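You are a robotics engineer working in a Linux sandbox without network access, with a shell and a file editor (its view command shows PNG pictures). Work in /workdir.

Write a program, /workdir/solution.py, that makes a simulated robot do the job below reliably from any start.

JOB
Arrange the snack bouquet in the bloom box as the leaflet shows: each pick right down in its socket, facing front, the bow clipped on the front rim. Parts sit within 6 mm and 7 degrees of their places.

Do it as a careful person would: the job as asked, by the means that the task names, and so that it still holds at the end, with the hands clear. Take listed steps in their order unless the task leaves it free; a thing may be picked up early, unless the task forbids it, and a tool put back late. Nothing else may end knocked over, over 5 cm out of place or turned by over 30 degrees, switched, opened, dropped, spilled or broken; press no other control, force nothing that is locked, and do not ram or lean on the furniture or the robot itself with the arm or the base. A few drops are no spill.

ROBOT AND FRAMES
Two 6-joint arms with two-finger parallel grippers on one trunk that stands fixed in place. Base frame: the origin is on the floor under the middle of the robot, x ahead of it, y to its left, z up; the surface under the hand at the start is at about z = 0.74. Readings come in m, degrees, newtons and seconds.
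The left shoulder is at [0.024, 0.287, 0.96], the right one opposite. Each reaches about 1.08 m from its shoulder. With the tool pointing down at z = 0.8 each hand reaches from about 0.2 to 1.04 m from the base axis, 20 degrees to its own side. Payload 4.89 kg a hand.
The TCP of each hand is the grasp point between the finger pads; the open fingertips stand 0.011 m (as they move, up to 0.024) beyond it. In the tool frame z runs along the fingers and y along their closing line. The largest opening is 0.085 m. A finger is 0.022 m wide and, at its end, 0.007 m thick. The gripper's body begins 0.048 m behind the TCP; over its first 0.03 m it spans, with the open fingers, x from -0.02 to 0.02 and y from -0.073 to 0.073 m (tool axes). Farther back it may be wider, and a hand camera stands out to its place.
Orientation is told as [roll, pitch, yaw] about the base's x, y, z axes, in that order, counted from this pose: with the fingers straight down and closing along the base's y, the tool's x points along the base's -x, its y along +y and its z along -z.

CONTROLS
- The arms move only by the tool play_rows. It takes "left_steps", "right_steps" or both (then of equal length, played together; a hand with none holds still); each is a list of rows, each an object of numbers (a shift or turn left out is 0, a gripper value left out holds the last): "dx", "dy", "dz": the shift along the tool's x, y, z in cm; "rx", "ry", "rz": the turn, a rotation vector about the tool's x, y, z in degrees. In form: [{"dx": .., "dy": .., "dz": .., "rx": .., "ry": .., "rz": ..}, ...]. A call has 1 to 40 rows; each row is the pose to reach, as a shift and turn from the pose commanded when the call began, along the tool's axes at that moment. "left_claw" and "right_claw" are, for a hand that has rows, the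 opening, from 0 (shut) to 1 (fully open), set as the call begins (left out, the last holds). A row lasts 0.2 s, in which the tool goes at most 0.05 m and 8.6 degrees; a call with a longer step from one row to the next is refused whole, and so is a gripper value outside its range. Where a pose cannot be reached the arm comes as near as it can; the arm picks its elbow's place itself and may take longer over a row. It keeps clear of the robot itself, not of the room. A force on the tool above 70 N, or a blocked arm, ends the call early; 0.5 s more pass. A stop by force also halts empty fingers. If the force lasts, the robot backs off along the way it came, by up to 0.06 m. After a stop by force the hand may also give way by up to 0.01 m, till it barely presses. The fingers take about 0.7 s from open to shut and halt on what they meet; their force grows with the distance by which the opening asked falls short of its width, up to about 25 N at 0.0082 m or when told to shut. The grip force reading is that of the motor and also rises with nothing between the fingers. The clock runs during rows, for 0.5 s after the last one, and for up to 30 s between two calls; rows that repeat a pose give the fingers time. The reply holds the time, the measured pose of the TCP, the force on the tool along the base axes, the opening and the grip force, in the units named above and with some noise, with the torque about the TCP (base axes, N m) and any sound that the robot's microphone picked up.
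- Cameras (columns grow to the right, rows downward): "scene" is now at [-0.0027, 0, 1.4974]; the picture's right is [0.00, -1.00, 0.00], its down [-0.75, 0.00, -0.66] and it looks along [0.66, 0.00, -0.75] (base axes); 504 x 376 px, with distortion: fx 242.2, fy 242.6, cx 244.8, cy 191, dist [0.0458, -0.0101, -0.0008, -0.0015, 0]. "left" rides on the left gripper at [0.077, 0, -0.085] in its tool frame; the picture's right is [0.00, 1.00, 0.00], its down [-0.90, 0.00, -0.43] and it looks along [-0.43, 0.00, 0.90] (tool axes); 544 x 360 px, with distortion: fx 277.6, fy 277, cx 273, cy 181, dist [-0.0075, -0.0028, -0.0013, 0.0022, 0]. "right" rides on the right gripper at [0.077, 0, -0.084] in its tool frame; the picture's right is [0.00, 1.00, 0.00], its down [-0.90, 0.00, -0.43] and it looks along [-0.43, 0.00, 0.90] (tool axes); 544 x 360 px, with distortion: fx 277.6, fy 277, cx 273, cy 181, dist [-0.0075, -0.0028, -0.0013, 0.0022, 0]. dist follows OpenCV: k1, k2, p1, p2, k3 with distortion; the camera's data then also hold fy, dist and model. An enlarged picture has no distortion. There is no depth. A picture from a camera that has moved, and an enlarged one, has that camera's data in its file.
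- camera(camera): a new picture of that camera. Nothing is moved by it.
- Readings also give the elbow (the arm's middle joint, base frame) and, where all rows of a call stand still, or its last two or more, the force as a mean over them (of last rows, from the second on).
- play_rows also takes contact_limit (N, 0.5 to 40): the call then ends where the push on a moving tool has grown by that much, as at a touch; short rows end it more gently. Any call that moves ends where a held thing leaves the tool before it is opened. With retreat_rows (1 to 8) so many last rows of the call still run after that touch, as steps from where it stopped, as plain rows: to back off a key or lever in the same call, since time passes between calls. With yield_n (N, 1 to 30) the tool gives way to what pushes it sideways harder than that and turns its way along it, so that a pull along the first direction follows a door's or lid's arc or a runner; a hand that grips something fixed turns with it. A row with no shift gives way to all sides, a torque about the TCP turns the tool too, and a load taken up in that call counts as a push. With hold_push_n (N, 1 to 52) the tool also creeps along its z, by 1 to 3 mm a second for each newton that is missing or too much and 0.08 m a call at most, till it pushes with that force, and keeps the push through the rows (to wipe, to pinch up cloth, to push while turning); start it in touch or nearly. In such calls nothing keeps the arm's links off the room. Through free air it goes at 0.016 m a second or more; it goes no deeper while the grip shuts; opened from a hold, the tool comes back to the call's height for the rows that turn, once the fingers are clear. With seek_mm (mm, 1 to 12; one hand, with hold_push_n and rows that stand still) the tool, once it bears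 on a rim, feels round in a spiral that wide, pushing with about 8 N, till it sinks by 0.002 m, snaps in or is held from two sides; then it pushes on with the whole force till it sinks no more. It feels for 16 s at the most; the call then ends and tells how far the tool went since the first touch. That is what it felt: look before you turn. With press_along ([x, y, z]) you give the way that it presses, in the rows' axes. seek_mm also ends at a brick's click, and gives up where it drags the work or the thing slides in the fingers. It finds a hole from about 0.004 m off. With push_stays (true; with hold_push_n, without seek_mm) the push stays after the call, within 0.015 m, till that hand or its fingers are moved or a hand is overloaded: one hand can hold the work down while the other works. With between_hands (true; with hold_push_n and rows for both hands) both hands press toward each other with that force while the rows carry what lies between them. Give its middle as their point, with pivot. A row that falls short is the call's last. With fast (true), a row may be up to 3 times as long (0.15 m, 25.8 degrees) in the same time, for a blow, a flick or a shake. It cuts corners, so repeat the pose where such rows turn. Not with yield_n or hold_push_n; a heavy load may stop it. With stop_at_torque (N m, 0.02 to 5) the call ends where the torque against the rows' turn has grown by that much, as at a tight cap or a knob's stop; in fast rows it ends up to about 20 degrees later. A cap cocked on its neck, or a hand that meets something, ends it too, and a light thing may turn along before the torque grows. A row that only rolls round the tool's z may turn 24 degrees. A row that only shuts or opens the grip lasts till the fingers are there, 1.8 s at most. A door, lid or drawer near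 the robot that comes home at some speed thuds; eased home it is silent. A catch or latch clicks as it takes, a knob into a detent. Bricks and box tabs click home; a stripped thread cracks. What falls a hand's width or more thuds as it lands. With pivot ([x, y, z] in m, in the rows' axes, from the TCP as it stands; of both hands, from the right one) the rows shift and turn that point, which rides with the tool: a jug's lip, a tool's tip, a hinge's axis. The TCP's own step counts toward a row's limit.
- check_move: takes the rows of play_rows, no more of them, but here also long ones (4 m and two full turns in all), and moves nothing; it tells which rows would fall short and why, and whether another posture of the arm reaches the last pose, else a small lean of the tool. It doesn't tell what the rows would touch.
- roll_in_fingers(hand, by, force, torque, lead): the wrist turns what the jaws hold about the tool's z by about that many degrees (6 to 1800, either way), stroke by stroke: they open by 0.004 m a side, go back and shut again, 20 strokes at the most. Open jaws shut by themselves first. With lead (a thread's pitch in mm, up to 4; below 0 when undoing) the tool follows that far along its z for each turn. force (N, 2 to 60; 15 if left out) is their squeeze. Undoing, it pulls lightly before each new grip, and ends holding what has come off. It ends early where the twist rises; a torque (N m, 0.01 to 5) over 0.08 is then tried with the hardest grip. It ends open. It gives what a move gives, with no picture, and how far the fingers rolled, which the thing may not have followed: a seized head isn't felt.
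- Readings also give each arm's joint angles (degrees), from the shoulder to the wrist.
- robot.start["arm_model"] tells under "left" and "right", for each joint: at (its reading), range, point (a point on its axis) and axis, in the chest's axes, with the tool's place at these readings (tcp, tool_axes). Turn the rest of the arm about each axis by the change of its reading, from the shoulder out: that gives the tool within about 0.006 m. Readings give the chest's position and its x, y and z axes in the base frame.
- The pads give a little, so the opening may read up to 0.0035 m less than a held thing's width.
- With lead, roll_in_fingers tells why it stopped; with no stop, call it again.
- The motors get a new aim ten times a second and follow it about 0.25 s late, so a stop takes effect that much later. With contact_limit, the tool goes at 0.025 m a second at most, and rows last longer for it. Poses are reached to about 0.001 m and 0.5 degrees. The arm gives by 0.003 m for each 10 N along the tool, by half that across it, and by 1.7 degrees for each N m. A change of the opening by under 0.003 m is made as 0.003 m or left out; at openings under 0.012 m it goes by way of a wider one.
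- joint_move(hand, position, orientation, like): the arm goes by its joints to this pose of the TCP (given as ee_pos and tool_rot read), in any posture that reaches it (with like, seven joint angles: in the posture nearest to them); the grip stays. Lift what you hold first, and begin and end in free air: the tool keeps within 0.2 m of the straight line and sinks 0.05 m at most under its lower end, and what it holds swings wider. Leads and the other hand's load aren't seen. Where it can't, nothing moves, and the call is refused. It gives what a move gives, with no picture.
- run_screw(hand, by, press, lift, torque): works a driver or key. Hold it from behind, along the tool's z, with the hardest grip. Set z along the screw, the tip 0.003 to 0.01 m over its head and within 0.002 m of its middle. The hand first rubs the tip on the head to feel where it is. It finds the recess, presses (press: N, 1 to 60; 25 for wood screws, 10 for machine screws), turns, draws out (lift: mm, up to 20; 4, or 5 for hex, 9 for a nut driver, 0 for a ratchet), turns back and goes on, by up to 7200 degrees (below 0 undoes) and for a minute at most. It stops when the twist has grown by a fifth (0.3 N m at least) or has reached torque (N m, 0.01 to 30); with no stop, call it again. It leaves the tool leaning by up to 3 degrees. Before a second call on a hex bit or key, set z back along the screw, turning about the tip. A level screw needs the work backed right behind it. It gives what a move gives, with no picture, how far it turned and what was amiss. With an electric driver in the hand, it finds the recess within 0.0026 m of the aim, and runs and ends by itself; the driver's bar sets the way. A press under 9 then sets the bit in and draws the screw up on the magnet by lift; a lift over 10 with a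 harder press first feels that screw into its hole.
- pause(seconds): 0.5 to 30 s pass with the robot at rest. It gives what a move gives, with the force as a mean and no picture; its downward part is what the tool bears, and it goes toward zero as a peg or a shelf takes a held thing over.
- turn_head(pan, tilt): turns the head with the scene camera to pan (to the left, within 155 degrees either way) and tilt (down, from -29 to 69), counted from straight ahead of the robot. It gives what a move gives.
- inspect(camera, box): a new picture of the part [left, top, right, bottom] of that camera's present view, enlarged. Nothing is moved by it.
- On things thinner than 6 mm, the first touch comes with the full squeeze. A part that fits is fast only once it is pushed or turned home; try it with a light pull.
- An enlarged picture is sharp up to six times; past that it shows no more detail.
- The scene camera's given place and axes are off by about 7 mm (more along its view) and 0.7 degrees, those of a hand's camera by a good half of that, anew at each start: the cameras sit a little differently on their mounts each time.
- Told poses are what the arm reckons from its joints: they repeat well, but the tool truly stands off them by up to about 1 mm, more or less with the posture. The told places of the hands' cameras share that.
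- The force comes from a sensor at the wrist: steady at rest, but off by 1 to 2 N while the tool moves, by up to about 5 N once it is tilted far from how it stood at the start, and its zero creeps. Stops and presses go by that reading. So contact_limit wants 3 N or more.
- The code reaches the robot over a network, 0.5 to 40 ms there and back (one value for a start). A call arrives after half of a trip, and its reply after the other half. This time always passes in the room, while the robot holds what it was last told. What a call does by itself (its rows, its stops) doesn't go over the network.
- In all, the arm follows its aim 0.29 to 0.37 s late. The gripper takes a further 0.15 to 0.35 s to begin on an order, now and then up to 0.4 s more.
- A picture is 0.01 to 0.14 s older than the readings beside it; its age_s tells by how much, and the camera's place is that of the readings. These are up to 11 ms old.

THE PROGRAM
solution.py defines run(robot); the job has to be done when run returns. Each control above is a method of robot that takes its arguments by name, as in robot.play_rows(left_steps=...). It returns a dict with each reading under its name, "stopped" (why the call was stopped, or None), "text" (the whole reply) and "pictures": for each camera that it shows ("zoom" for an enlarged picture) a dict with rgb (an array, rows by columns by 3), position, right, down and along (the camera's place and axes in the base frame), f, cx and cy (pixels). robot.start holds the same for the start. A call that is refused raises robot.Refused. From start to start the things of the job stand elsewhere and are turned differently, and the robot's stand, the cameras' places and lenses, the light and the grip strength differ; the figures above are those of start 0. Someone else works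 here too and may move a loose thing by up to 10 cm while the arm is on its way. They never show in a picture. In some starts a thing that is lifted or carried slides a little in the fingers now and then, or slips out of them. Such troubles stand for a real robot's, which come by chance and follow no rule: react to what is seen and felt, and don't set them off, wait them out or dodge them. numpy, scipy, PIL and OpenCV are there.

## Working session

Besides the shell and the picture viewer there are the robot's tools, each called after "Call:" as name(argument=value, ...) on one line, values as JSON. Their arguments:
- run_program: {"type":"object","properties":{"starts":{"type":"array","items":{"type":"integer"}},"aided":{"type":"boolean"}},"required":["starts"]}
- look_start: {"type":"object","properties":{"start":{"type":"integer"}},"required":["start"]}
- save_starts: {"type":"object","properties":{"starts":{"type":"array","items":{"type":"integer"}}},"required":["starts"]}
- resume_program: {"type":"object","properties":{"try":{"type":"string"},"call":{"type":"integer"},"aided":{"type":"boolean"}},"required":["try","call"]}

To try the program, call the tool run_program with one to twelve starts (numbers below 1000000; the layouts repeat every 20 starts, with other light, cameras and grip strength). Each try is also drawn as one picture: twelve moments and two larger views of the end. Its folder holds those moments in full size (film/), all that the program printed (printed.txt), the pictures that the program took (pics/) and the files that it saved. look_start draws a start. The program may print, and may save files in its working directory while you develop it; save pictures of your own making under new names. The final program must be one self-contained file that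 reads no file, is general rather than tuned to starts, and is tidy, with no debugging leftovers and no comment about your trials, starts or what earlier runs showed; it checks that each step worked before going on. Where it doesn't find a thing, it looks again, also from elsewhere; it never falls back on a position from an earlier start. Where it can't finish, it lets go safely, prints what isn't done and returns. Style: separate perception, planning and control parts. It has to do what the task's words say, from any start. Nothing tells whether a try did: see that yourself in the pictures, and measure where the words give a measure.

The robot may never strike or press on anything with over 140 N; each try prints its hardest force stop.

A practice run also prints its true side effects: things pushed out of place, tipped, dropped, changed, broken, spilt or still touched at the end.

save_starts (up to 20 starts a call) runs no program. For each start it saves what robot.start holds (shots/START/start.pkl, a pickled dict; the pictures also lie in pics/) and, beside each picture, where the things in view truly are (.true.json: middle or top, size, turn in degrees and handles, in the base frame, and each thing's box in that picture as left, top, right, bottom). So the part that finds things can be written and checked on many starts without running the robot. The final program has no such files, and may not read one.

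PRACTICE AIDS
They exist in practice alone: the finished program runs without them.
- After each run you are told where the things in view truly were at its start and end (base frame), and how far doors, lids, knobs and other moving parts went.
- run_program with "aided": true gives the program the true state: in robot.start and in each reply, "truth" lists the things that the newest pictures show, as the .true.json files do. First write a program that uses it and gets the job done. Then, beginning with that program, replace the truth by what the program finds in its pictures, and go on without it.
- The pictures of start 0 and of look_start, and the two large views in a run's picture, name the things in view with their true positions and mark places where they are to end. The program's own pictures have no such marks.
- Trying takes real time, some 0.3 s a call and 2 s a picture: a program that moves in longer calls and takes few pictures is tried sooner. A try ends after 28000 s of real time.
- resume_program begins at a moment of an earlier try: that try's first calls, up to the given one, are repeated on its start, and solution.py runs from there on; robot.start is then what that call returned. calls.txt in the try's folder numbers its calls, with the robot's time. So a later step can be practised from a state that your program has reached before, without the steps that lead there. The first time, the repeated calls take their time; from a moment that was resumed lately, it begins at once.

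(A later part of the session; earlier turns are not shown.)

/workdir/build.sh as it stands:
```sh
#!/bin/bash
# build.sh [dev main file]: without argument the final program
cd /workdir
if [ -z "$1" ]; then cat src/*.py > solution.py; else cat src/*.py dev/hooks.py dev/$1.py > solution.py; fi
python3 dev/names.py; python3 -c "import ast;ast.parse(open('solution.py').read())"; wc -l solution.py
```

```bash
cd /workdir && sed -n 133,172p src/30_perception.py; grep -n "^def find_stand(" -A22 src/30_perception.py; grep -h -A6 "find_again bloom" runs/0{28,29,31,32,33,34}*/log.txt | grep -E "find_stand v[0-9]+-[0-9]+ bloom| fit v" | awk '{$1="";$2="";print}' | cut -c1-90 | paste - - - | cut -c1-200 | head -24
```

```text
        key = name, int(np.ceil(blur))
        if key not in self.maps:
            self.maps[key] = cv2.GaussianBlur(np.dstack([self.colour(name) * self.free, self.free]), (0, 0), key[1])
        return self.maps[key]


def sides(colours, T):
    """The colours of a pattern's entry, each with how far a camera that has the model at T can see it."""
    if isinstance(colours, str):
        return [(colours, np.ones(T.shape[:-2]))]
    front = (T[..., :3, 1] * unit(T[..., :3, 3])).sum(-1)
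    return [(name, ramp(sign * front, 0.1, 0.3)) for name, sign in zip(colours, (1, -1))]


def likeness(views, pattern, poses, blur):
    """From 0 to 1, how well the pictures show the pattern at each of the poses."""
    if len(poses) > 20000:
        return np.concatenate([likeness(views, pattern, part, blur)
                               for part in np.array_split(poses, 1 + len(poses) // 20000)])
    cameras = [(inv(view.pose) @ poses).astype(np.float32) for view in views]
    score = np.ones(len(poses))
    for colours, wanted, points in pattern:
        total = 0
        for view, T in zip(views, cameras):
            pixels, width = view.pixels(apply(T, points)), blur * view.f / max(np.median(T[:, 2, 3]), 0.1)
            for name, weight in sides(colours, T):
                total = total + weight * sample(view.evidence(name, width), pixels).sum(1).T
        found, seen = total
        doubt = 0.1 * len(points) * len(views)
        score *= 0.03 + 0.97 * ((found if wanted else seen - found) + (0.1 if wanted else 0.7) * doubt) / (seen + doubt)
        if wanted:
            lowest = poses[:, 2, 3] + (poses[:, 2, :3] @ points.T).min(1)
            score *= 0.1 + 0.9 * ramp(lowest + blur, TABLE - 0.008, TABLE - 0.002)
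    return score


def likeliest(views, pattern, poses, blur, count):
    return poses[np.argsort(-likeness(views, pattern, poses, blur))[:count]]


302:def find_stand(views, model, load, places, headings=range(0, 360, 6)):
303-    """The pose and likeness of the box or a rack, with the given load, near one of the places."""
304-    plain_to_see = {BOW: "clip", WAFER: "yellow"}
305-    pattern = model.pattern + [(plain_to_see[part.model], True, apply(part.local, part.model.head)) for part in load
306-                               if part.model in plain_to_see][:2]
307-    name, _, points = model.pattern[0]
308-    patch = apply(turn("z", np.arange(0, 360, 30)), spots((45, 70), 0, points[:, 2].mean() / MM)).reshape(-1, 3)
309-    guesses = placed(likely_points(views, [(name, True, patch)], places, 0.015, 1500), turn("z", headings))
310-    return search(views, pattern, guesses, spread_of(0.007, 4) * LEVEL, keep=40)
311-
312-
313-def find_bow(views, place, radius):
314-    """The pose and likeness of the bow near the place, whichever way up it lies."""
315-    blob = [("clip", True, spots((-4, 4), (-4, 4), (-3, 3))), ("clip", False, ring(36, 36, 0))]
316-    points = likely_points(views, blob, around(place, radius, 0.004, np.arange(0.01, 0.13, 0.006)), 0.005, 40)
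317-    turns = (turn("z", np.arange(0, 360, 15))[:, None] @ turn("y", np.arange(-60, 91, 30))).reshape(-1, 1, 4, 4)
318-    found = [search(views, BOW.pattern,
319-                    placed(points, (turns @ turn("x", tilts) @ shift(0, 0.007, 0.015)).reshape(-1, 4, 4)),
320-                    spread_of(0.002, 8), keep=48) for tilts in np.arange(-170, 180, 20).reshape(2, -1)]
321-    return max(found, key=lambda each: each[1])
322-
323-
324-def find_on_post(view, guess):
  find_stand v220-220 bloom box -> (<[572. 55. 740.] 112> 0.168)	  find_stand v221-223 bloom box -> (<[572. 49. 740.] 110> 0.085)	  fit v221-223 -> Fit([572.05 47.16 740. ] 109.7 sh 0.80 n 1020)
  find_stand v38-38 bloom box -> (<[611. -1. 740.] -123> 0.549)	  find_stand v39-41 bloom box -> (<[609. -4. 740.] -123> 0.456)	  fit v39-41 -> Fit([608.94 -4.1 740. ] -122.2 sh 0.87 n 1742)
  find_stand v110-110 bloom box -> (<[700. -69. 740.] -137> 0.377)	  find_stand v111-113 bloom box -> (<[691. -79. 740.] -138> 0.427)	  fit v111-113 -> Fit([691.53 -78.37 740. ] -136.7 sh 0.91 n 1495)
  find_stand v102-102 bloom box -> (<[538. 106. 740.] 42> 0.484)	  find_stand v103-105 bloom box -> (<[542. 106. 740.] 43> 0.383)	  find_stand v183-183 bloom box -> (<[537. 107. 740.] 41> 0.021)
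  find_stand v184-185 bloom box -> (<[540. 103. 740.] 41> 0.094)	  fit v184-185 -> Fit([541.32 105.37 740. ] 42.1 sh 0.87 n 304)	  find_stand v245-245 bloom box -> (<[595. 135. 740.] 11> 0.005)
  find_stand v246-248 bloom box -> (<[541. 105. 740.] 42> 0.050)	  fit v246-248 -> Fit([541.02 105.63 740. ] 42.2 sh 0.80 n 758)	  find_stand v106-106 bloom box -> (<[590. -70. 740.] -37> 0.524)
  find_stand v107-109 bloom box -> (<[605. -66. 740.] -36> 0.599)	  fit v107-109 -> Fit([603.91 -64.83 740. ] -37.9 sh 0.88 n 1472)	  find_stand v218-218 bloom box -> (<[559. 25. 740.] -172> 0.005)
  find_stand v219-221 bloom box -> (<[570. -23. 740.] 138> 0.021)	  fit v219-221 -> Fit([570.53 -23.67 740. ] 137.5 sh 0.81 n 524)	  find_stand v117-117 bloom box -> (<[639. -93. 740.] 106> 0.444)
  find_stand v118-120 bloom box -> (<[644. -88. 740.] 106> 0.444)	  fit v118-120 -> Fit([644.53 -88.7 740. ] 105.1 sh 0.88 n 1582)	  find_stand v238-238 bloom box -> (<[639. -91. 740.] 105> 0.234)
  find_stand v239-241 bloom box -> (<[647. -89. 740.] 105> 0.155)	  fit v239-241 -> Fit([644.72 -88.57 740. ] 104.6 sh 0.83 n 1239)	  find_stand v59-59 bloom box -> (<[633. 49. 740.] 64> 0.535)
  find_stand v60-62 bloom box -> (<[630. 51. 740.] 66> 0.472)	  fit v60-62 -> Fit([630.33 51.36 740. ] 66.3 sh 0.90 n 1672)	  find_stand v136-136 bloom box -> (<[471. 97. 740.] 163> 0.203)
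  find_stand v137-139 bloom box -> (<[480. 84. 740.] 163> 0.254)	  fit v137-139 -> Fit([482.23 85.54 740. ] 163.0 sh 0.86 n 975)	  find_stand v239-239 bloom box -> (<[468. 98. 740.] 162> 0.012)
  find_stand v240-242 bloom box -> (<[478. 84. 740.] 161> 0.012)	  fit v240-242 -> Fit([478.59 83. 740. ] 162.2 sh 0.74 n 585)	  find_stand v284-284 bloom box -> (<[422. 91. 740.] 174> 0.003)
  find_stand v285-287 bloom box -> (<[400. 19. 740.] 96> 0.019)	  fit v285-287 -> Fit([399.76 23.08 740. ] 96.0 sh 0.81 n 420)	  find_stand v292-292 bloom box -> (<[375. 27. 740.] 84> 0.007)
  find_stand v293-295 bloom box -> (<[381. 14. 740.] 87> 0.030)	  fit v293-295 -> Fit([380.74 11.36 740. ] 84.9 sh 0.86 n 632)	  find_stand v302-302 bloom box -> (<[375. 29. 740.] 86> 0.004)
  find_stand v303-305 bloom box -> (<[380. 8. 740.] 85> 0.049)	  fit v303-305 -> Fit([380.91 11.42 740. ] 84.9 sh 0.77 n 513)	  find_stand v30-30 bloom box -> (<[755. 42. 740.] 15> 0.332)
  find_stand v31-33 bloom box -> (<[758. 66. 740.] 16> 0.488)	  fit v31-33 -> Fit([757.29 66.44 740. ] 16.2 sh 0.89 n 1602)	
```

```bash
cd /workdir && ./build.sh && cp solution.py dev/solution_run055.py && rm -rf dev/src_run055 && cp -r src dev/src_run055 && diff dev/solution_run052.py solution.py; df -h . | tail -1
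```

```text
2270 solution.py
166c166,168
<         axes = np.concatenate([a, b, unit(np.cross(a[:, :, None], b[:, None]).reshape(-1, 9, 3))], 1)
---
>         middle = np.swapaxes(b @ (A - B)[:, :3, 3:], 1, 2)
>         beyond = (middle - np.clip(middle, -fixed.halves[n[k], None], fixed.halves[n[k], None])) @ b
>         axes = np.concatenate([a, b, unit(beyond), unit(np.cross(a[:, :, None], b[:, None]).reshape(-1, 9, 3))], 1)
339a342
> CUFF = block(63, 63, (329, 455)).grown(NUMB)  # the room that the forearm takes up round the wrist's first joint
1015,1016c1018,1019
<         self.body = arm.links[1:] + tool
<         self.frame = np.minimum(np.arange(1, len(self.body) + 1), 4)
---
>         self.body = CUFF + arm.links[1:] + tool
>         self.frame = np.clip(np.arange(len(self.body)), 1, 4)
1285a1289,1294
> def hangs_at_rim(place):
>     """Whether the bow, at a place in the box's frame, may have the rim in its clip."""
>     _, across, high = (place - RIM)[:3, 3]
>     return abs(across) < 0.012 and abs(high) < 0.025 and apart(place, RIM)[1] < 40
> 
> 
1870c1879
<         """Find the box and the racks if they are in doubt, and then these parts and others that have got away."""
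---
>         """Find the box and the racks if they may have moved, and then these parts and others that have got away."""
1873c1882,1883
<             part.doubted = True
---
>             for thing in [part] + self.world.stands_at(part):
>                 thing.doubted = True
1899c1909,1912
<         """Take a part by its head, and draw it out of where it stands or leans."""
---
>         """Take a part by its head, and draw it out of where it stands or leans.
> 
>         A bow whose clip holds the rim would lift the box: it is left there, to be pressed down.
>         """
1908a1922,1923
>         box = self.world.box
>         free = hand.force() if kind is BOW and hangs_at_rim(inv(box.pose) @ part.pose) else None
1920a1936,1938
>         elif free is not None and hand.is_caught(free, hand.pose[2, 3] + 0.012):
>             part.pass_to(box)
>             self.withdraw(hand, kind.opening, axis)
/dev/vda        252G   17G   65G  21% /
```

Call:
run_program(starts=[100,101,102,103,104,105,106,107,172,173,174,175])

```text
start 100: the program ran to its end; ended at 1928 s after 823 calls; force stops 0; side effects: none; picture: runs/055_start100/film.png
truly, at the start (base frame, m): bloom box middle [0.691, -0.006, 0.774], turned 39.0 degrees; pink daisy pick middle [0.834, -0.244, 0.801], turned -31.0 degrees; white daisy pick middle [0.783, -0.143, 0.801], turned -31.0 degrees; white daisy pick middle [0.865, -0.192, 0.801], turned -31.0 degrees; pink daisy pick middle [0.814, -0.092, 0.801], turned -31.0 degrees; owl pick middle [0.848, -0.035, 0.828], turned -31.0 degrees; greeting pick middle [0.899, -0.136, 0.823], turned -31.0 degrees; owl pick middle [0.93, -0.085, 0.828], turned -31.0 degrees; coconut pick middle [0.422, 0.168, 0.837], turned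 -73.0 degrees; wafer pick middle [0.479, 0.186, 0.848], turned -73.0 degrees; wafer pick middle [0.507, 0.094, 0.848], turned -73.0 degrees; coconut pick middle [0.437, 0.039, 0.763], turned 55.0 degrees; money pick middle [0.54, 0.205, 0.874], turned -73.0 degrees; money pick middle [0.569, 0.113, 0.874], turned -73.0 degrees; money pick middle [0.597, 0.223, 0.874], turned -73.0 degrees; clip-on bow middle [0.752, -0.193, 0.786], turned -31.0 degrees
truly, at the end (base frame, m): bloom box middle [0.688, -0.008, 0.774], turned 38.0 degrees; pink daisy pick middle [0.658, -0.089, 0.821], turned 35.0 degrees; white daisy pick middle [0.697, -0.058, 0.823], turned 40.0 degrees; white daisy pick middle [0.736, -0.028, 0.823], turned 41.0 degrees; pink daisy pick middle [0.774, 0.002, 0.821], turned 37.0 degrees; owl pick middle [0.646, -0.058, 0.848], turned 40.0 degrees; greeting pick middle [0.697, -0.018, 0.845], turned 38.0 degrees; owl pick middle [0.748, 0.022, 0.847], turned 37.0 degrees; coconut pick middle [0.606, -0.063, 0.852], turned 38.0 degrees; wafer pick middle [0.654, -0.026, 0.869], turned 40.0 degrees; wafer pick middle [0.714, 0.022, 0.869], turned 38.0 degrees; coconut pick middle [0.761, 0.061, 0.852], turned 39.0 degrees; money pick middle [0.6, -0.029, 0.89], turned 38.0 degrees; money pick middle [0.73, 0.074, 0.89], turned 39.0 degrees; money pick middle [0.665, 0.022, 0.896], turned 38.0 degrees; clip-on bow middle [0.726, -0.056, 0.796], turned 37.0 degrees
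Trouble: the pink daisy did not go into its seat.
Trouble: the owl did not go into its seat.
Trouble: the fingers did not close on the coconut.
Trouble: the money did not go into its seat.

start 101: the program ran to its end; ended at 1723 s after 728 calls; force stops 0; side effects: none; picture: runs/055_start101/film.png
truly, at the start (base frame, m): bloom box middle [0.611, 0.036, 0.774], turned -59.0 degrees; pink daisy pick middle [0.463, -0.254, 0.801], turned -122.0 degrees; white daisy pick middle [0.565, -0.205, 0.801], turned -122.0 degrees; white daisy pick middle [0.537, -0.293, 0.762], turned 19.0 degrees; pink daisy pick middle [0.615, -0.237, 0.801], turned -122.0 degrees; owl pick middle [0.671, -0.272, 0.828], turned -122.0 degrees; greeting pick middle [0.569, -0.321, 0.823], turned -122.0 degrees; owl pick middle [0.619, -0.353, 0.828], turned -122.0 degrees; coconut pick middle [0.566, 0.335, 0.837], turned -91.0 degrees; wafer pick middle [0.626, 0.335, 0.848], turned -91.0 degrees; wafer pick middle [0.625, 0.239, 0.848], turned -91.0 degrees; coconut pick middle [0.565, 0.239, 0.837], turned -91.0 degrees; money pick middle [0.69, 0.334, 0.874], turned -91.0 degrees; money pick middle [0.689, 0.238, 0.874], turned -91.0 degrees; money pick middle [0.75, 0.334, 0.874], turned -91.0 degrees; clip-on bow middle [0.515, -0.173, 0.786], turned -122.0 degrees
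truly, at the end (base frame, m): bloom box middle [0.61, 0.037, 0.774], turned -59.0 degrees; pink daisy pick middle [0.533, 0.077, 0.821], turned -62.0 degrees; white daisy pick middle [0.559, 0.034, 0.823], turned -56.0 degrees; white daisy pick middle [0.584, -0.008, 0.823], turned -59.0 degrees; pink daisy pick middle [0.609, -0.05, 0.821], turned -57.0 degrees; owl pick middle [0.632, -0.026, 0.847], turned -58.0 degrees; greeting pick middle [0.599, 0.03, 0.845], turned -58.0 degrees; owl pick middle [0.565, 0.086, 0.847], turned -59.0 degrees; coconut pick middle [0.566, 0.126, 0.852], turned -58.0 degrees; wafer pick middle [0.597, 0.074, 0.869], turned -58.0 degrees; wafer pick middle [0.637, 0.007, 0.869], turned -59.0 degrees; coconut pick middle [0.668, -0.045, 0.852], turned -57.0 degrees; money pick middle [0.601, 0.128, 0.89], turned -60.0 degrees; money pick middle [0.643, 0.057, 0.896], turned -59.0 degrees; money pick middle [0.685, -0.014, 0.89], turned -60.0 degrees; clip-on bow middle [0.558, 0.005, 0.795], turned -61.0 degrees
Trouble: the fingers did not close on the white daisy.
Trouble: the money did not go into its seat.
Trouble: the money did not go into its seat.

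start 102: the program ran to its end; ended at 2099 s after 831 calls; force stops 0; side effects: none; picture: runs/055_start102/film.png
truly, at the start (base frame, m): bloom box middle [0.561, -0.045, 0.774], turned -62.0 degrees; pink daisy pick middle [0.545, -0.305, 0.801], turned -104.0 degrees; white daisy pick middle [0.627, -0.227, 0.801], turned -104.0 degrees; white daisy pick middle [0.629, -0.319, 0.762], turned 17.0 degrees; pink daisy pick middle [0.677, -0.231, 0.762], turned 158.0 degrees; owl pick middle [0.749, -0.259, 0.828], turned -104.0 degrees; greeting pick middle [0.667, -0.337, 0.823], turned -104.0 degrees; owl pick middle [0.725, -0.352, 0.828], turned -104.0 degrees; coconut pick middle [0.43, 0.214, 0.837], turned -86.0 degrees; wafer pick middle [0.489, 0.218, 0.848], turned -86.0 degrees; wafer pick middle [0.495, 0.122, 0.848], turned -86.0 degrees; coconut pick middle [0.435, 0.119, 0.837], turned -86.0 degrees; money pick middle [0.553, 0.222, 0.874], turned -86.0 degrees; money pick middle [0.559, 0.126, 0.874], turned -86.0 degrees; money pick middle [0.613, 0.226, 0.874], turned -86.0 degrees; clip-on bow middle [0.571, -0.212, 0.786], turned -104.0 degrees
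truly, at the end (base frame, m): bloom box middle [0.559, -0.044, 0.774], turned -62.0 degrees; pink daisy pick middle [0.484, -0.001, 0.821], turned -63.0 degrees; white daisy pick middle [0.507, -0.044, 0.823], turned -62.0 degrees; white daisy pick middle [0.531, -0.088, 0.823], turned -63.0 degrees; pink daisy pick middle [0.554, -0.131, 0.821], turned -63.0 degrees; owl pick middle [0.578, -0.108, 0.847], turned -61.0 degrees; greeting pick middle [0.547, -0.05, 0.845], turned -62.0 degrees; owl pick middle [0.517, 0.007, 0.847], turned -63.0 degrees; coconut pick middle [0.519, 0.048, 0.852], turned -64.0 degrees; wafer pick middle [0.547, -0.006, 0.869], turned -63.0 degrees; wafer pick middle [0.584, -0.076, 0.869], turned -58.0 degrees; coconut pick middle [0.613, -0.129, 0.851], turned -59.0 degrees; money pick middle [0.595, -0.026, 0.896], turned -61.0 degrees; money pick middle [0.554, 0.048, 0.89], turned -63.0 degrees; money pick middle [0.633, -0.099, 0.89], turned -59.0 degrees; clip-on bow middle [0.506, -0.076, 0.794], turned -62.0 degrees
Trouble: the fingers did not close on the white daisy.
Trouble: the fingers did not close on the pink daisy.
Trouble: the bow sits too much askew in the fingers to be pushed on.
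Trouble: the bow sits too much askew in the fingers to be pushed on.

start 103: the program ran to its end; ended at 2432 s after 993 calls; force stops 0; side effects: none; picture: runs/055_start103/film.png
truly, at the start (base frame, m): bloom box middle [0.668, -0.049, 0.774], turned -117.0 degrees; pink daisy pick middle [0.584, -0.402, 0.801], turned -98.0 degrees; white daisy pick middle [0.657, -0.315, 0.801], turned -98.0 degrees; white daisy pick middle [0.644, -0.41, 0.801], turned -98.0 degrees; pink daisy pick middle [0.71, -0.335, 0.762], turned -124.0 degrees; owl pick middle [0.782, -0.333, 0.828], turned -98.0 degrees; greeting pick middle [0.709, -0.42, 0.823], turned -98.0 degrees; owl pick middle [0.768, -0.428, 0.828], turned -98.0 degrees; coconut pick middle [0.538, 0.271, 0.757], turned 147.0 degrees; wafer pick middle [0.574, 0.226, 0.848], turned -86.0 degrees; wafer pick middle [0.58, 0.13, 0.848], turned -86.0 degrees; coconut pick middle [0.521, 0.127, 0.837], turned -86.0 degrees; money pick middle [0.638, 0.23, 0.874], turned -86.0 degrees; money pick middle [0.644, 0.135, 0.874], turned -86.0 degrees; money pick middle [0.698, 0.234, 0.874], turned -86.0 degrees; clip-on bow middle [0.599, -0.307, 0.786], turned -98.0 degrees
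truly, at the end (base frame, m): bloom box middle [0.668, -0.051, 0.774], turned -116.0 degrees; pink daisy pick middle [0.659, 0.035, 0.821], turned -118.0 degrees; white daisy pick middle [0.638, -0.009, 0.823], turned -116.0 degrees; white daisy pick middle [0.616, -0.053, 0.823], turned -118.0 degrees; pink daisy pick middle [0.595, -0.097, 0.821], turned -117.0 degrees; owl pick middle [0.627, -0.103, 0.848], turned -116.0 degrees; greeting pick middle [0.656, -0.045, 0.845], turned -116.0 degrees; owl pick middle [0.684, 0.014, 0.847], turned -116.0 degrees; coconut pick middle [0.632, -0.144, 0.852], turned -115.0 degrees; wafer pick middle [0.693, -0.02, 0.87], turned -116.0 degrees; wafer pick middle [0.659, -0.09, 0.87], turned -115.0 degrees; coconut pick middle [0.719, 0.036, 0.851], turned -119.0 degrees; money pick middle [0.74, 0.006, 0.89], turned -116.0 degrees; money pick middle [0.704, -0.069, 0.896], turned -116.0 degrees; money pick middle [0.668, -0.143, 0.89], turned -116.0 degrees; clip-on bow middle [0.613, -0.023, 0.795], turned -116.0 degrees
Trouble: the fingers did not close on the pink daisy.
Trouble: stopped in row 6 (left hand): the held thing left the tool; the commanded pose is now the measured one.
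Trouble: the wafer did not go into its seat.
Trouble: the fingers did not close on the coconut.
Trouble: the coconut has slid in the fingers.
Trouble: the coconut did not go into its seat.
Trouble: the fingers did not close on the coconut.
Trouble: the fingers did not close on the coconut.
Trouble: stopped in row 8 (left hand): the held thing left the tool; the commanded pose is now the measured one.

start 104: the program ran to its end; ended at 2411 s after 968 calls; force stops 0; side effects: none; picture: runs/055_start104/film.png
truly, at the start (base frame, m): bloom box middle [0.746, 0.079, 0.774], turned -84.0 degrees; pink daisy pick middle [0.608, -0.233, 0.801], turned -90.0 degrees; white daisy pick middle [0.668, -0.137, 0.801], turned -90.0 degrees; white daisy pick middle [0.668, -0.233, 0.801], turned -90.0 degrees; pink daisy pick middle [0.717, -0.159, 0.762], turned -146.0 degrees; owl pick middle [0.794, -0.138, 0.828], turned -90.0 degrees; greeting pick middle [0.734, -0.234, 0.823], turned -90.0 degrees; owl pick middle [0.793, -0.234, 0.828], turned -90.0 degrees; coconut pick middle [0.546, 0.381, 0.837], turned -96.0 degrees; wafer pick middle [0.605, 0.375, 0.848], turned -96.0 degrees; wafer pick middle [0.596, 0.28, 0.848], turned -96.0 degrees; coconut pick middle [0.537, 0.286, 0.837], turned -96.0 degrees; money pick middle [0.669, 0.369, 0.874], turned -96.0 degrees; money pick middle [0.66, 0.273, 0.874], turned -96.0 degrees; money pick middle [0.729, 0.363, 0.874], turned -96.0 degrees; clip-on bow middle [0.609, -0.137, 0.786], turned -90.0 degrees
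truly, at the end (base frame, m): bloom box middle [0.746, 0.079, 0.774], turned -84.0 degrees; pink daisy pick middle [0.693, 0.148, 0.821], turned -81.0 degrees; white daisy pick middle [0.698, 0.099, 0.823], turned -82.0 degrees; white daisy pick middle [0.703, 0.05, 0.824], turned -84.0 degrees; pink daisy pick middle [0.708, 0.001, 0.821], turned -84.0 degrees; owl pick middle [0.726, 0.142, 0.848], turned -83.0 degrees; greeting pick middle [0.732, 0.078, 0.845], turned -85.0 degrees; owl pick middle [0.739, 0.013, 0.847], turned -85.0 degrees; coconut pick middle [0.743, 0.179, 0.852], turned -87.0 degrees; wafer pick middle [0.749, 0.118, 0.869], turned -84.0 degrees; wafer pick middle [0.757, 0.041, 0.869], turned -85.0 degrees; coconut pick middle [0.763, -0.019, 0.852], turned -84.0 degrees; money pick middle [0.776, 0.165, 0.89], turned -85.0 degrees; money pick middle [0.784, 0.083, 0.896], turned -84.0 degrees; money pick middle [0.791, 0.002, 0.891], turned -85.0 degrees; clip-on bow middle [0.685, 0.072, 0.795], turned -84.0 degrees
Trouble: the fingers did not close on the pink daisy.
Trouble: stopped in row 9 (right hand): the held thing left the tool; the commanded pose is now the measured one.
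Trouble: stopped in row 22 (right hand): the held thing left the tool; the commanded pose is now the measured one.
Trouble: the owl did not go into its seat.
Trouble: the owl did not go into its seat.
Trouble: the owl did not go into its seat.
Trouble: stopped in row 9 (left hand): the held thing left the tool; the commanded pose is now the measured one.
Trouble: the money did not go into its seat.

start 105: the program ran to its end; ended at 1692 s after 712 calls; force stops 0; side effects: none; picture: runs/055_start105/film.png
truly, at the start (base frame, m): bloom box middle [0.53, -0.045, 0.774], turned -155.0 degrees; pink daisy pick middle [0.516, -0.292, 0.801], turned -97.0 degrees; white daisy pick middle [0.587, -0.203, 0.801], turned -97.0 degrees; white daisy pick middle [0.576, -0.298, 0.801], turned -97.0 degrees; pink daisy pick middle [0.647, -0.21, 0.801], turned -97.0 degrees; owl pick middle [0.712, -0.217, 0.828], turned -97.0 degrees; greeting pick middle [0.641, -0.306, 0.823], turned -97.0 degrees; owl pick middle [0.701, -0.313, 0.828], turned -97.0 degrees; coconut pick middle [0.455, 0.25, 0.837], turned -95.0 degrees; wafer pick middle [0.514, 0.245, 0.848], turned -95.0 degrees; wafer pick middle [0.506, 0.15, 0.848], turned -95.0 degrees; coconut pick middle [0.447, 0.154, 0.837], turned -95.0 degrees; money pick middle [0.578, 0.24, 0.874], turned -95.0 degrees; money pick middle [0.57, 0.144, 0.874], turned -95.0 degrees; money pick middle [0.638, 0.235, 0.874], turned -95.0 degrees; clip-on bow middle [0.529, -0.196, 0.786], turned -97.0 degrees
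truly, at the end (base frame, m): bloom box middle [0.527, -0.047, 0.774], turned -155.0 degrees; pink daisy pick middle [0.574, 0.025, 0.821], turned -155.0 degrees; white daisy pick middle [0.531, 0.004, 0.823], turned -158.0 degrees; white daisy pick middle [0.485, -0.017, 0.823], turned -155.0 degrees; pink daisy pick middle [0.441, -0.038, 0.821], turned -155.0 degrees; owl pick middle [0.463, -0.063, 0.848], turned -154.0 degrees; greeting pick middle [0.521, -0.035, 0.845], turned -154.0 degrees; owl pick middle [0.58, -0.008, 0.847], turned -156.0 degrees; coconut pick middle [0.621, -0.013, 0.852], turned -156.0 degrees; wafer pick middle [0.566, -0.039, 0.87], turned -156.0 degrees; wafer pick middle [0.495, -0.072, 0.869], turned -153.0 degrees; coconut pick middle [0.441, -0.098, 0.852], turned -154.0 degrees; money pick middle [0.619, -0.049, 0.89], turned -155.0 degrees; money pick middle [0.544, -0.084, 0.896], turned -155.0 degrees; money pick middle [0.47, -0.119, 0.89], turned -156.0 degrees; clip-on bow middle [0.504, 0.009, 0.794], turned -155.0 degrees
Trouble: the owl did not go into its seat.
Trouble: the coconut has slid in the fingers.

start 106: the program ran to its end; ended at 2215 s after 885 calls; force stops 0; side effects: none; picture: runs/055_start106/film.png
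truly, at the start (base frame, m): bloom box middle [0.655, -0.036, 0.774], turned -16.0 degrees; pink daisy pick middle [0.604, -0.315, 0.749], turned -144.0 degrees; white daisy pick middle [0.669, -0.199, 0.801], turned -78.0 degrees; white daisy pick middle [0.688, -0.293, 0.801], turned -78.0 degrees; pink daisy pick middle [0.728, -0.187, 0.801], turned -78.0 degrees; owl pick middle [0.792, -0.173, 0.828], turned -78.0 degrees; greeting pick middle [0.753, -0.279, 0.823], turned -78.0 degrees; owl pick middle [0.811, -0.267, 0.828], turned -78.0 degrees; coconut pick middle [0.461, 0.229, 0.837], turned -60.0 degrees; wafer pick middle [0.513, 0.259, 0.848], turned -60.0 degrees; wafer pick middle [0.561, 0.176, 0.848], turned -60.0 degrees; coconut pick middle [0.509, 0.146, 0.837], turned -60.0 degrees; money pick middle [0.568, 0.291, 0.874], turned -60.0 degrees; money pick middle [0.616, 0.207, 0.874], turned -60.0 degrees; money pick middle [0.62, 0.321, 0.874], turned -60.0 degrees; clip-on bow middle [0.611, -0.211, 0.786], turned -78.0 degrees
truly, at the end (base frame, m): bloom box middle [0.653, -0.034, 0.774], turned -17.0 degrees; pink daisy pick middle [0.71, -0.099, 0.821], turned -21.0 degrees; white daisy pick middle [0.615, -0.07, 0.823], turned -20.0 degrees; white daisy pick middle [0.663, -0.085, 0.823], turned -21.0 degrees; pink daisy pick middle [0.569, -0.056, 0.821], turned -20.0 degrees; owl pick middle [0.711, -0.066, 0.847], turned -16.0 degrees; greeting pick middle [0.649, -0.047, 0.845], turned -17.0 degrees; owl pick middle [0.587, -0.028, 0.847], turned -16.0 degrees; coconut pick middle [0.56, 0.002, 0.852], turned -17.0 degrees; wafer pick middle [0.618, -0.016, 0.869], turned -17.0 degrees; wafer pick middle [0.692, -0.038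, 0.869], turned -16.0 degrees; coconut pick middle [0.75, -0.056, 0.852], turned -16.0 degrees; money pick middle [0.585, 0.027, 0.89], turned -17.0 degrees; money pick middle [0.742, -0.02, 0.89], turned -18.0 degrees; money pick middle [0.664, 0.003, 0.896], turned -18.0 degrees; clip-on bow middle [0.637, -0.093, 0.795], turned -18.0 degrees
Trouble: the fingers did not close on the pink daisy.
Trouble: the fingers did not close on the pink daisy.
Trouble: the fingers did not close on the pink daisy.
Trouble: the fingers did not close on the pink daisy.
Trouble: the fingers did not close on the pink daisy.
Trouble: the fingers did not close on the pink daisy.
Trouble: the fingers did not close on the pink daisy.
Trouble: the fingers did not close on the pink daisy.
Trouble: the fingers did not close on the pink daisy.
Trouble: the fingers did not close on the pink daisy.
Trouble: the pink daisy is not where it lay.

start 107: the program ran to its end; ended at 1788 s after 735 calls; force stops 0; side effects: none; picture: runs/055_start107/film.png
truly, at the start (base frame, m): bloom box middle [0.625, 0.085, 0.774], turned -76.0 degrees; pink daisy pick middle [0.458, -0.212, 0.801], turned -104.0 degrees; white daisy pick middle [0.531, -0.135, 0.762], turned 0.0 degrees; white daisy pick middle [0.517, -0.227, 0.801], turned -104.0 degrees; pink daisy pick middle [0.596, -0.138, 0.762], turned 122.0 degrees; owl pick middle [0.662, -0.165, 0.828], turned -104.0 degrees; greeting pick middle [0.58, -0.243, 0.823], turned -104.0 degrees; owl pick middle [0.638, -0.258, 0.828], turned -104.0 degrees; coconut pick middle [0.538, 0.357, 0.837], turned -94.0 degrees; wafer pick middle [0.597, 0.352, 0.848], turned -94.0 degrees; wafer pick middle [0.59, 0.257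, 0.848], turned -94.0 degrees; coconut pick middle [0.53, 0.261, 0.837], turned -94.0 degrees; money pick middle [0.661, 0.347, 0.874], turned -94.0 degrees; money pick middle [0.654, 0.252, 0.874], turned -94.0 degrees; money pick middle [0.721, 0.343, 0.874], turned -94.0 degrees; clip-on bow middle [0.483, -0.12, 0.786], turned -104.0 degrees
truly, at the end (base frame, m): bloom box middle [0.626, 0.086, 0.774], turned -76.0 degrees; pink daisy pick middle [0.564, 0.147, 0.821], turned -79.0 degrees; white daisy pick middle [0.587, 0.051, 0.823], turned -76.0 degrees; white daisy pick middle [0.576, 0.099, 0.823], turned -79.0 degrees; pink daisy pick middle [0.599, 0.003, 0.821], turned -76.0 degrees; owl pick middle [0.628, 0.019, 0.847], turned -77.0 degrees; greeting pick middle [0.613, 0.082, 0.845], turned -76.0 degrees; owl pick middle [0.597, 0.145, 0.847], turned -75.0 degrees; coconut pick middle [0.61, 0.184, 0.852], turned -76.0 degrees; wafer pick middle [0.624, 0.125, 0.869], turned -78.0 degrees; wafer pick middle [0.642, 0.05, 0.869], turned -77.0 degrees; coconut pick middle [0.657, -0.009, 0.852], turned -76.0 degrees; money pick middle [0.663, 0.095, 0.896], turned -75.0 degrees; money pick middle [0.644, 0.175, 0.89], turned -76.0 degrees; money pick middle [0.682, 0.014, 0.89], turned -75.0 degrees; clip-on bow middle [0.566, 0.073, 0.794], turned -76.0 degrees
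Trouble: the fingers did not close on the white daisy.
Trouble: the fingers did not close on the pink daisy.

start 172: the program ran to its end; ended at 2101 s after 838 calls; force stops 0; side effects: none; picture: runs/055_start172/film.png
truly, at the start (base frame, m): bloom box middle [0.571, -0.023, 0.774], turned 139.0 degrees; pink daisy pick middle [0.466, -0.261, 0.748], turned 172.0 degrees; white daisy pick middle [0.573, -0.191, 0.801], turned -98.0 degrees; white daisy pick middle [0.559, -0.286, 0.801], turned -98.0 degrees; pink daisy pick middle [0.632, -0.2, 0.801], turned -98.0 degrees; owl pick middle [0.697, -0.209, 0.828], turned -98.0 degrees; greeting pick middle [0.624, -0.295, 0.823], turned -98.0 degrees; owl pick middle [0.683, -0.304, 0.828], turned -98.0 degrees; coconut pick middle [0.501, 0.216, 0.761], turned 81.0 degrees; wafer pick middle [0.589, 0.243, 0.848], turned -88.0 degrees; wafer pick middle [0.592, 0.147, 0.848], turned -88.0 degrees; coconut pick middle [0.532, 0.145, 0.837], turned -88.0 degrees; money pick middle [0.653, 0.245, 0.874], turned -88.0 degrees; money pick middle [0.656, 0.149, 0.874], turned -88.0 degrees; money pick middle [0.713, 0.247, 0.874], turned -88.0 degrees; clip-on bow middle [0.515, -0.182, 0.786], turned -98.0 degrees
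truly, at the end (base frame, m): bloom box middle [0.569, -0.024, 0.774], turned 138.0 degrees; pink daisy pick middle [0.546, 0.06, 0.821], turned 138.0 degrees; white daisy pick middle [0.618, -0.007, 0.823], turned 140.0 degrees; white daisy pick middle [0.581, 0.027, 0.823], turned 141.0 degrees; pink daisy pick middle [0.655, -0.04, 0.821], turned 133.0 degrees; owl pick middle [0.531, 0.03, 0.847], turned 138.0 degrees; greeting pick middle [0.578, -0.014, 0.845], turned 138.0 degrees; owl pick middle [0.626, -0.057, 0.847], turned 138.0 degrees; coconut pick middle [0.491, 0.038, 0.852], turned 137.0 degrees; wafer pick middle [0.593, -0.055, 0.869], turned 138.0 degrees; wafer pick middle [0.536, -0.003, 0.869], turned 137.0 degrees; coconut pick middle [0.637, -0.096, 0.852], turned 138.0 degrees; money pick middle [0.604, -0.108, 0.89], turned 137.0 degrees; money pick middle [0.543, -0.052, 0.896], turned 137.0 degrees; money pick middle [0.482, 0.002, 0.891], turned 137.0 degrees; clip-on bow middle [0.612, 0.02, 0.796], turned 136.0 degrees
Trouble: the fingers did not close on the pink daisy.
Trouble: stopped in row 12 (left hand): the held thing left the tool; the commanded pose is now the measured one.
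Trouble: the fingers did not close on the coconut.
Trouble: the coconut did not go into its seat.

start 173: the program ran to its end; ended at 2012 s after 810 calls; force stops 0; side effects: none; picture: runs/055_start173/film.png
truly, at the start (base frame, m): bloom box middle [0.644, -0.098, 0.774], turned 107.0 degrees; pink daisy pick middle [0.62, -0.41, 0.748], turned -9.0 degrees; white daisy pick middle [0.704, -0.303, 0.801], turned -85.0 degrees; white daisy pick middle [0.712, -0.399, 0.801], turned -85.0 degrees; pink daisy pick middle [0.764, -0.298, 0.801], turned -85.0 degrees; owl pick middle [0.829, -0.293, 0.828], turned -85.0 degrees; greeting pick middle [0.778, -0.393, 0.823], turned -85.0 degrees; owl pick middle [0.838, -0.388, 0.828], turned -85.0 degrees; coconut pick middle [0.516, 0.196, 0.837], turned -85.0 degrees; wafer pick middle [0.576, 0.201, 0.848], turned -85.0 degrees; wafer pick middle [0.584, 0.105, 0.848], turned -85.0 degrees; coconut pick middle [0.525, 0.1, 0.837], turned -85.0 degrees; money pick middle [0.639, 0.207, 0.874], turned -85.0 degrees; money pick middle [0.648, 0.111, 0.874], turned -85.0 degrees; money pick middle [0.699, 0.212, 0.874], turned -85.0 degrees; clip-on bow middle [0.646, -0.308, 0.786], turned -85.0 degrees
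truly, at the end (base frame, m): bloom box middle [0.643, -0.098, 0.774], turned 107.0 degrees; pink daisy pick middle [0.665, -0.014, 0.821], turned 106.0 degrees; white daisy pick middle [0.693, -0.109, 0.823], turned 107.0 degrees; white daisy pick middle [0.679, -0.061, 0.823], turned 107.0 degrees; pink daisy pick middle [0.708, -0.155, 0.821], turned 108.0 degrees; owl pick middle [0.637, -0.032, 0.847], turned 106.0 degrees; greeting pick middle [0.656, -0.094, 0.845], turned 107.0 degrees; owl pick middle [0.675, -0.156, 0.847], turned 106.0 degrees; coconut pick middle [0.607, -0.005, 0.852], turned 107.0 degrees; wafer pick middle [0.625, -0.063, 0.869], turned 106.0 degrees; wafer pick middle [0.647, -0.137, 0.869], turned 105.0 degrees; coconut pick middle [0.664, -0.195, 0.852], turned 105.0 degrees; money pick middle [0.606, -0.109, 0.896], turned 107.0 degrees; money pick middle [0.63, -0.188, 0.89], turned 107.0 degrees; money pick middle [0.583, -0.03, 0.89], turned 106.0 degrees; clip-on bow middle [0.702, -0.082, 0.794], turned 106.0 degrees
Trouble: the fingers did not close on the pink daisy.
Trouble: the fingers did not close on the pink daisy.
Trouble: the fingers did not close on the pink daisy.
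Trouble: the left hand did not get where it was sent.

start 174: the program ran to its end; ended at 2229 s after 901 calls; force stops 1, the hardest at 70 N; side effects: none; picture: runs/055_start174/film.png
truly, at the start (base frame, m): bloom box middle [0.63, 0.051, 0.774], turned 66.0 degrees; pink daisy pick middle [0.612, -0.321, 0.801], turned -90.0 degrees; white daisy pick middle [0.672, -0.225, 0.801], turned -90.0 degrees; white daisy pick middle [0.65, -0.316, 0.762], turned -160.0 degrees; pink daisy pick middle [0.732, -0.225, 0.801], turned -90.0 degrees; owl pick middle [0.798, -0.225, 0.828], turned -90.0 degrees; greeting pick middle [0.738, -0.321, 0.823], turned -90.0 degrees; owl pick middle [0.797, -0.321, 0.828], turned -90.0 degrees; coconut pick middle [0.531, 0.386, 0.747], turned 21.0 degrees; wafer pick middle [0.64, 0.364, 0.848], turned -85.0 degrees; wafer pick middle [0.648, 0.268, 0.848], turned -85.0 degrees; coconut pick middle [0.59, 0.204, 0.747], turned -90.0 degrees; money pick middle [0.703, 0.369, 0.874], turned -85.0 degrees; money pick middle [0.712, 0.273, 0.874], turned -85.0 degrees; money pick middle [0.763, 0.374, 0.874], turned -85.0 degrees; clip-on bow middle [0.613, -0.225, 0.786], turned -90.0 degrees
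truly, at the end (base frame, m): bloom box middle [0.627, 0.051, 0.774], turned 66.0 degrees; pink daisy pick middle [0.639, -0.035, 0.821], turned 64.0 degrees; white daisy pick middle [0.659, 0.01, 0.823], turned 66.0 degrees; white daisy pick middle [0.679, 0.056, 0.823], turned 67.0 degrees; pink daisy pick middle [0.698, 0.1, 0.821], turned 66.0 degrees; owl pick middle [0.665, 0.105, 0.847], turned 67.0 degrees; greeting pick middle [0.639, 0.046, 0.845], turned 66.0 degrees; owl pick middle [0.613, -0.014, 0.847], turned 66.0 degrees; coconut pick middle [0.66, 0.145, 0.852], turned 66.0 degrees; wafer pick middle [0.605, 0.019, 0.869], turned 66.0 degrees; wafer pick middle [0.636, 0.089, 0.869], turned 67.0 degrees; coconut pick middle [0.58, -0.037, 0.852], turned 65.0 degrees; money pick middle [0.559, -0.009, 0.89], turned 65.0 degrees; money pick middle [0.592, 0.066, 0.896], turned 65.0 degrees; money pick middle [0.625, 0.142, 0.89], turned 66.0 degrees; clip-on bow middle [0.683, 0.028, 0.794], turned 67.0 degrees
Trouble: the fingers did not close on the white daisy.
Trouble: the fingers did not close on the coconut.
Trouble: the fingers did not close on the coconut.
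Trouble: stopped in row 1 (left hand): the force on the tool passed its limit at 70 N (the readings are from after the stop); the commanded pose is now the measured one.

start 175: the program ran to its end; ended at 1576 s after 641 calls; force stops 0; side effects: none; picture: runs/055_start175/film.png
truly, at the start (base frame, m): bloom box middle [0.481, 0.085, 0.774], turned 163.0 degrees; pink daisy pick middle [0.45, -0.263, 0.801], turned -93.0 degrees; white daisy pick middle [0.516, -0.171, 0.801], turned -93.0 degrees; white daisy pick middle [0.51, -0.267, 0.801], turned -93.0 degrees; pink daisy pick middle [0.576, -0.174, 0.801], turned -93.0 degrees; owl pick middle [0.641, -0.178, 0.828], turned -93.0 degrees; greeting pick middle [0.576, -0.27, 0.823], turned -93.0 degrees; owl pick middle [0.636, -0.274, 0.828], turned -93.0 degrees; coconut pick middle [0.399, 0.386, 0.837], turned -88.0 degrees; wafer pick middle [0.458, 0.388, 0.848], turned -88.0 degrees; wafer pick middle [0.462, 0.292, 0.848], turned -88.0 degrees; coconut pick middle [0.402, 0.29, 0.837], turned -88.0 degrees; money pick middle [0.522, 0.39, 0.874], turned -88.0 degrees; money pick middle [0.526, 0.294, 0.874], turned -88.0 degrees; money pick middle [0.582, 0.393, 0.874], turned -88.0 degrees; clip-on bow middle [0.457, -0.167, 0.786], turned -93.0 degrees
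truly, at the end (base frame, m): bloom box middle [0.48, 0.084, 0.774], turned 163.0 degrees; pink daisy pick middle [0.563, 0.106, 0.821], turned 167.0 degrees; white daisy pick middle [0.516, 0.121, 0.823], turned 167.0 degrees; white daisy pick middle [0.469, 0.135, 0.823], turned 165.0 degrees; pink daisy pick middle [0.422, 0.15, 0.821], turned 166.0 degrees; owl pick middle [0.421, 0.117, 0.847], turned 163.0 degrees; greeting pick middle [0.484, 0.098, 0.845], turned 163.0 degrees; owl pick middle [0.546, 0.078, 0.847], turned 164.0 degrees; coconut pick middle [0.573, 0.048, 0.852], turned 160.0 degrees; wafer pick middle [0.514, 0.065, 0.869], turned 162.0 degrees; wafer pick middle [0.44, 0.088, 0.87], turned 162.0 degrees; coconut pick middle [0.382, 0.105, 0.852], turned 162.0 degrees; money pick middle [0.547, 0.022, 0.89], turned 164.0 degrees; money pick middle [0.468, 0.046, 0.896], turned 161.0 degrees; money pick middle [0.389, 0.07, 0.89], turned 163.0 degrees; clip-on bow middle [0.499, 0.142, 0.794], turned 163.0 degrees
```

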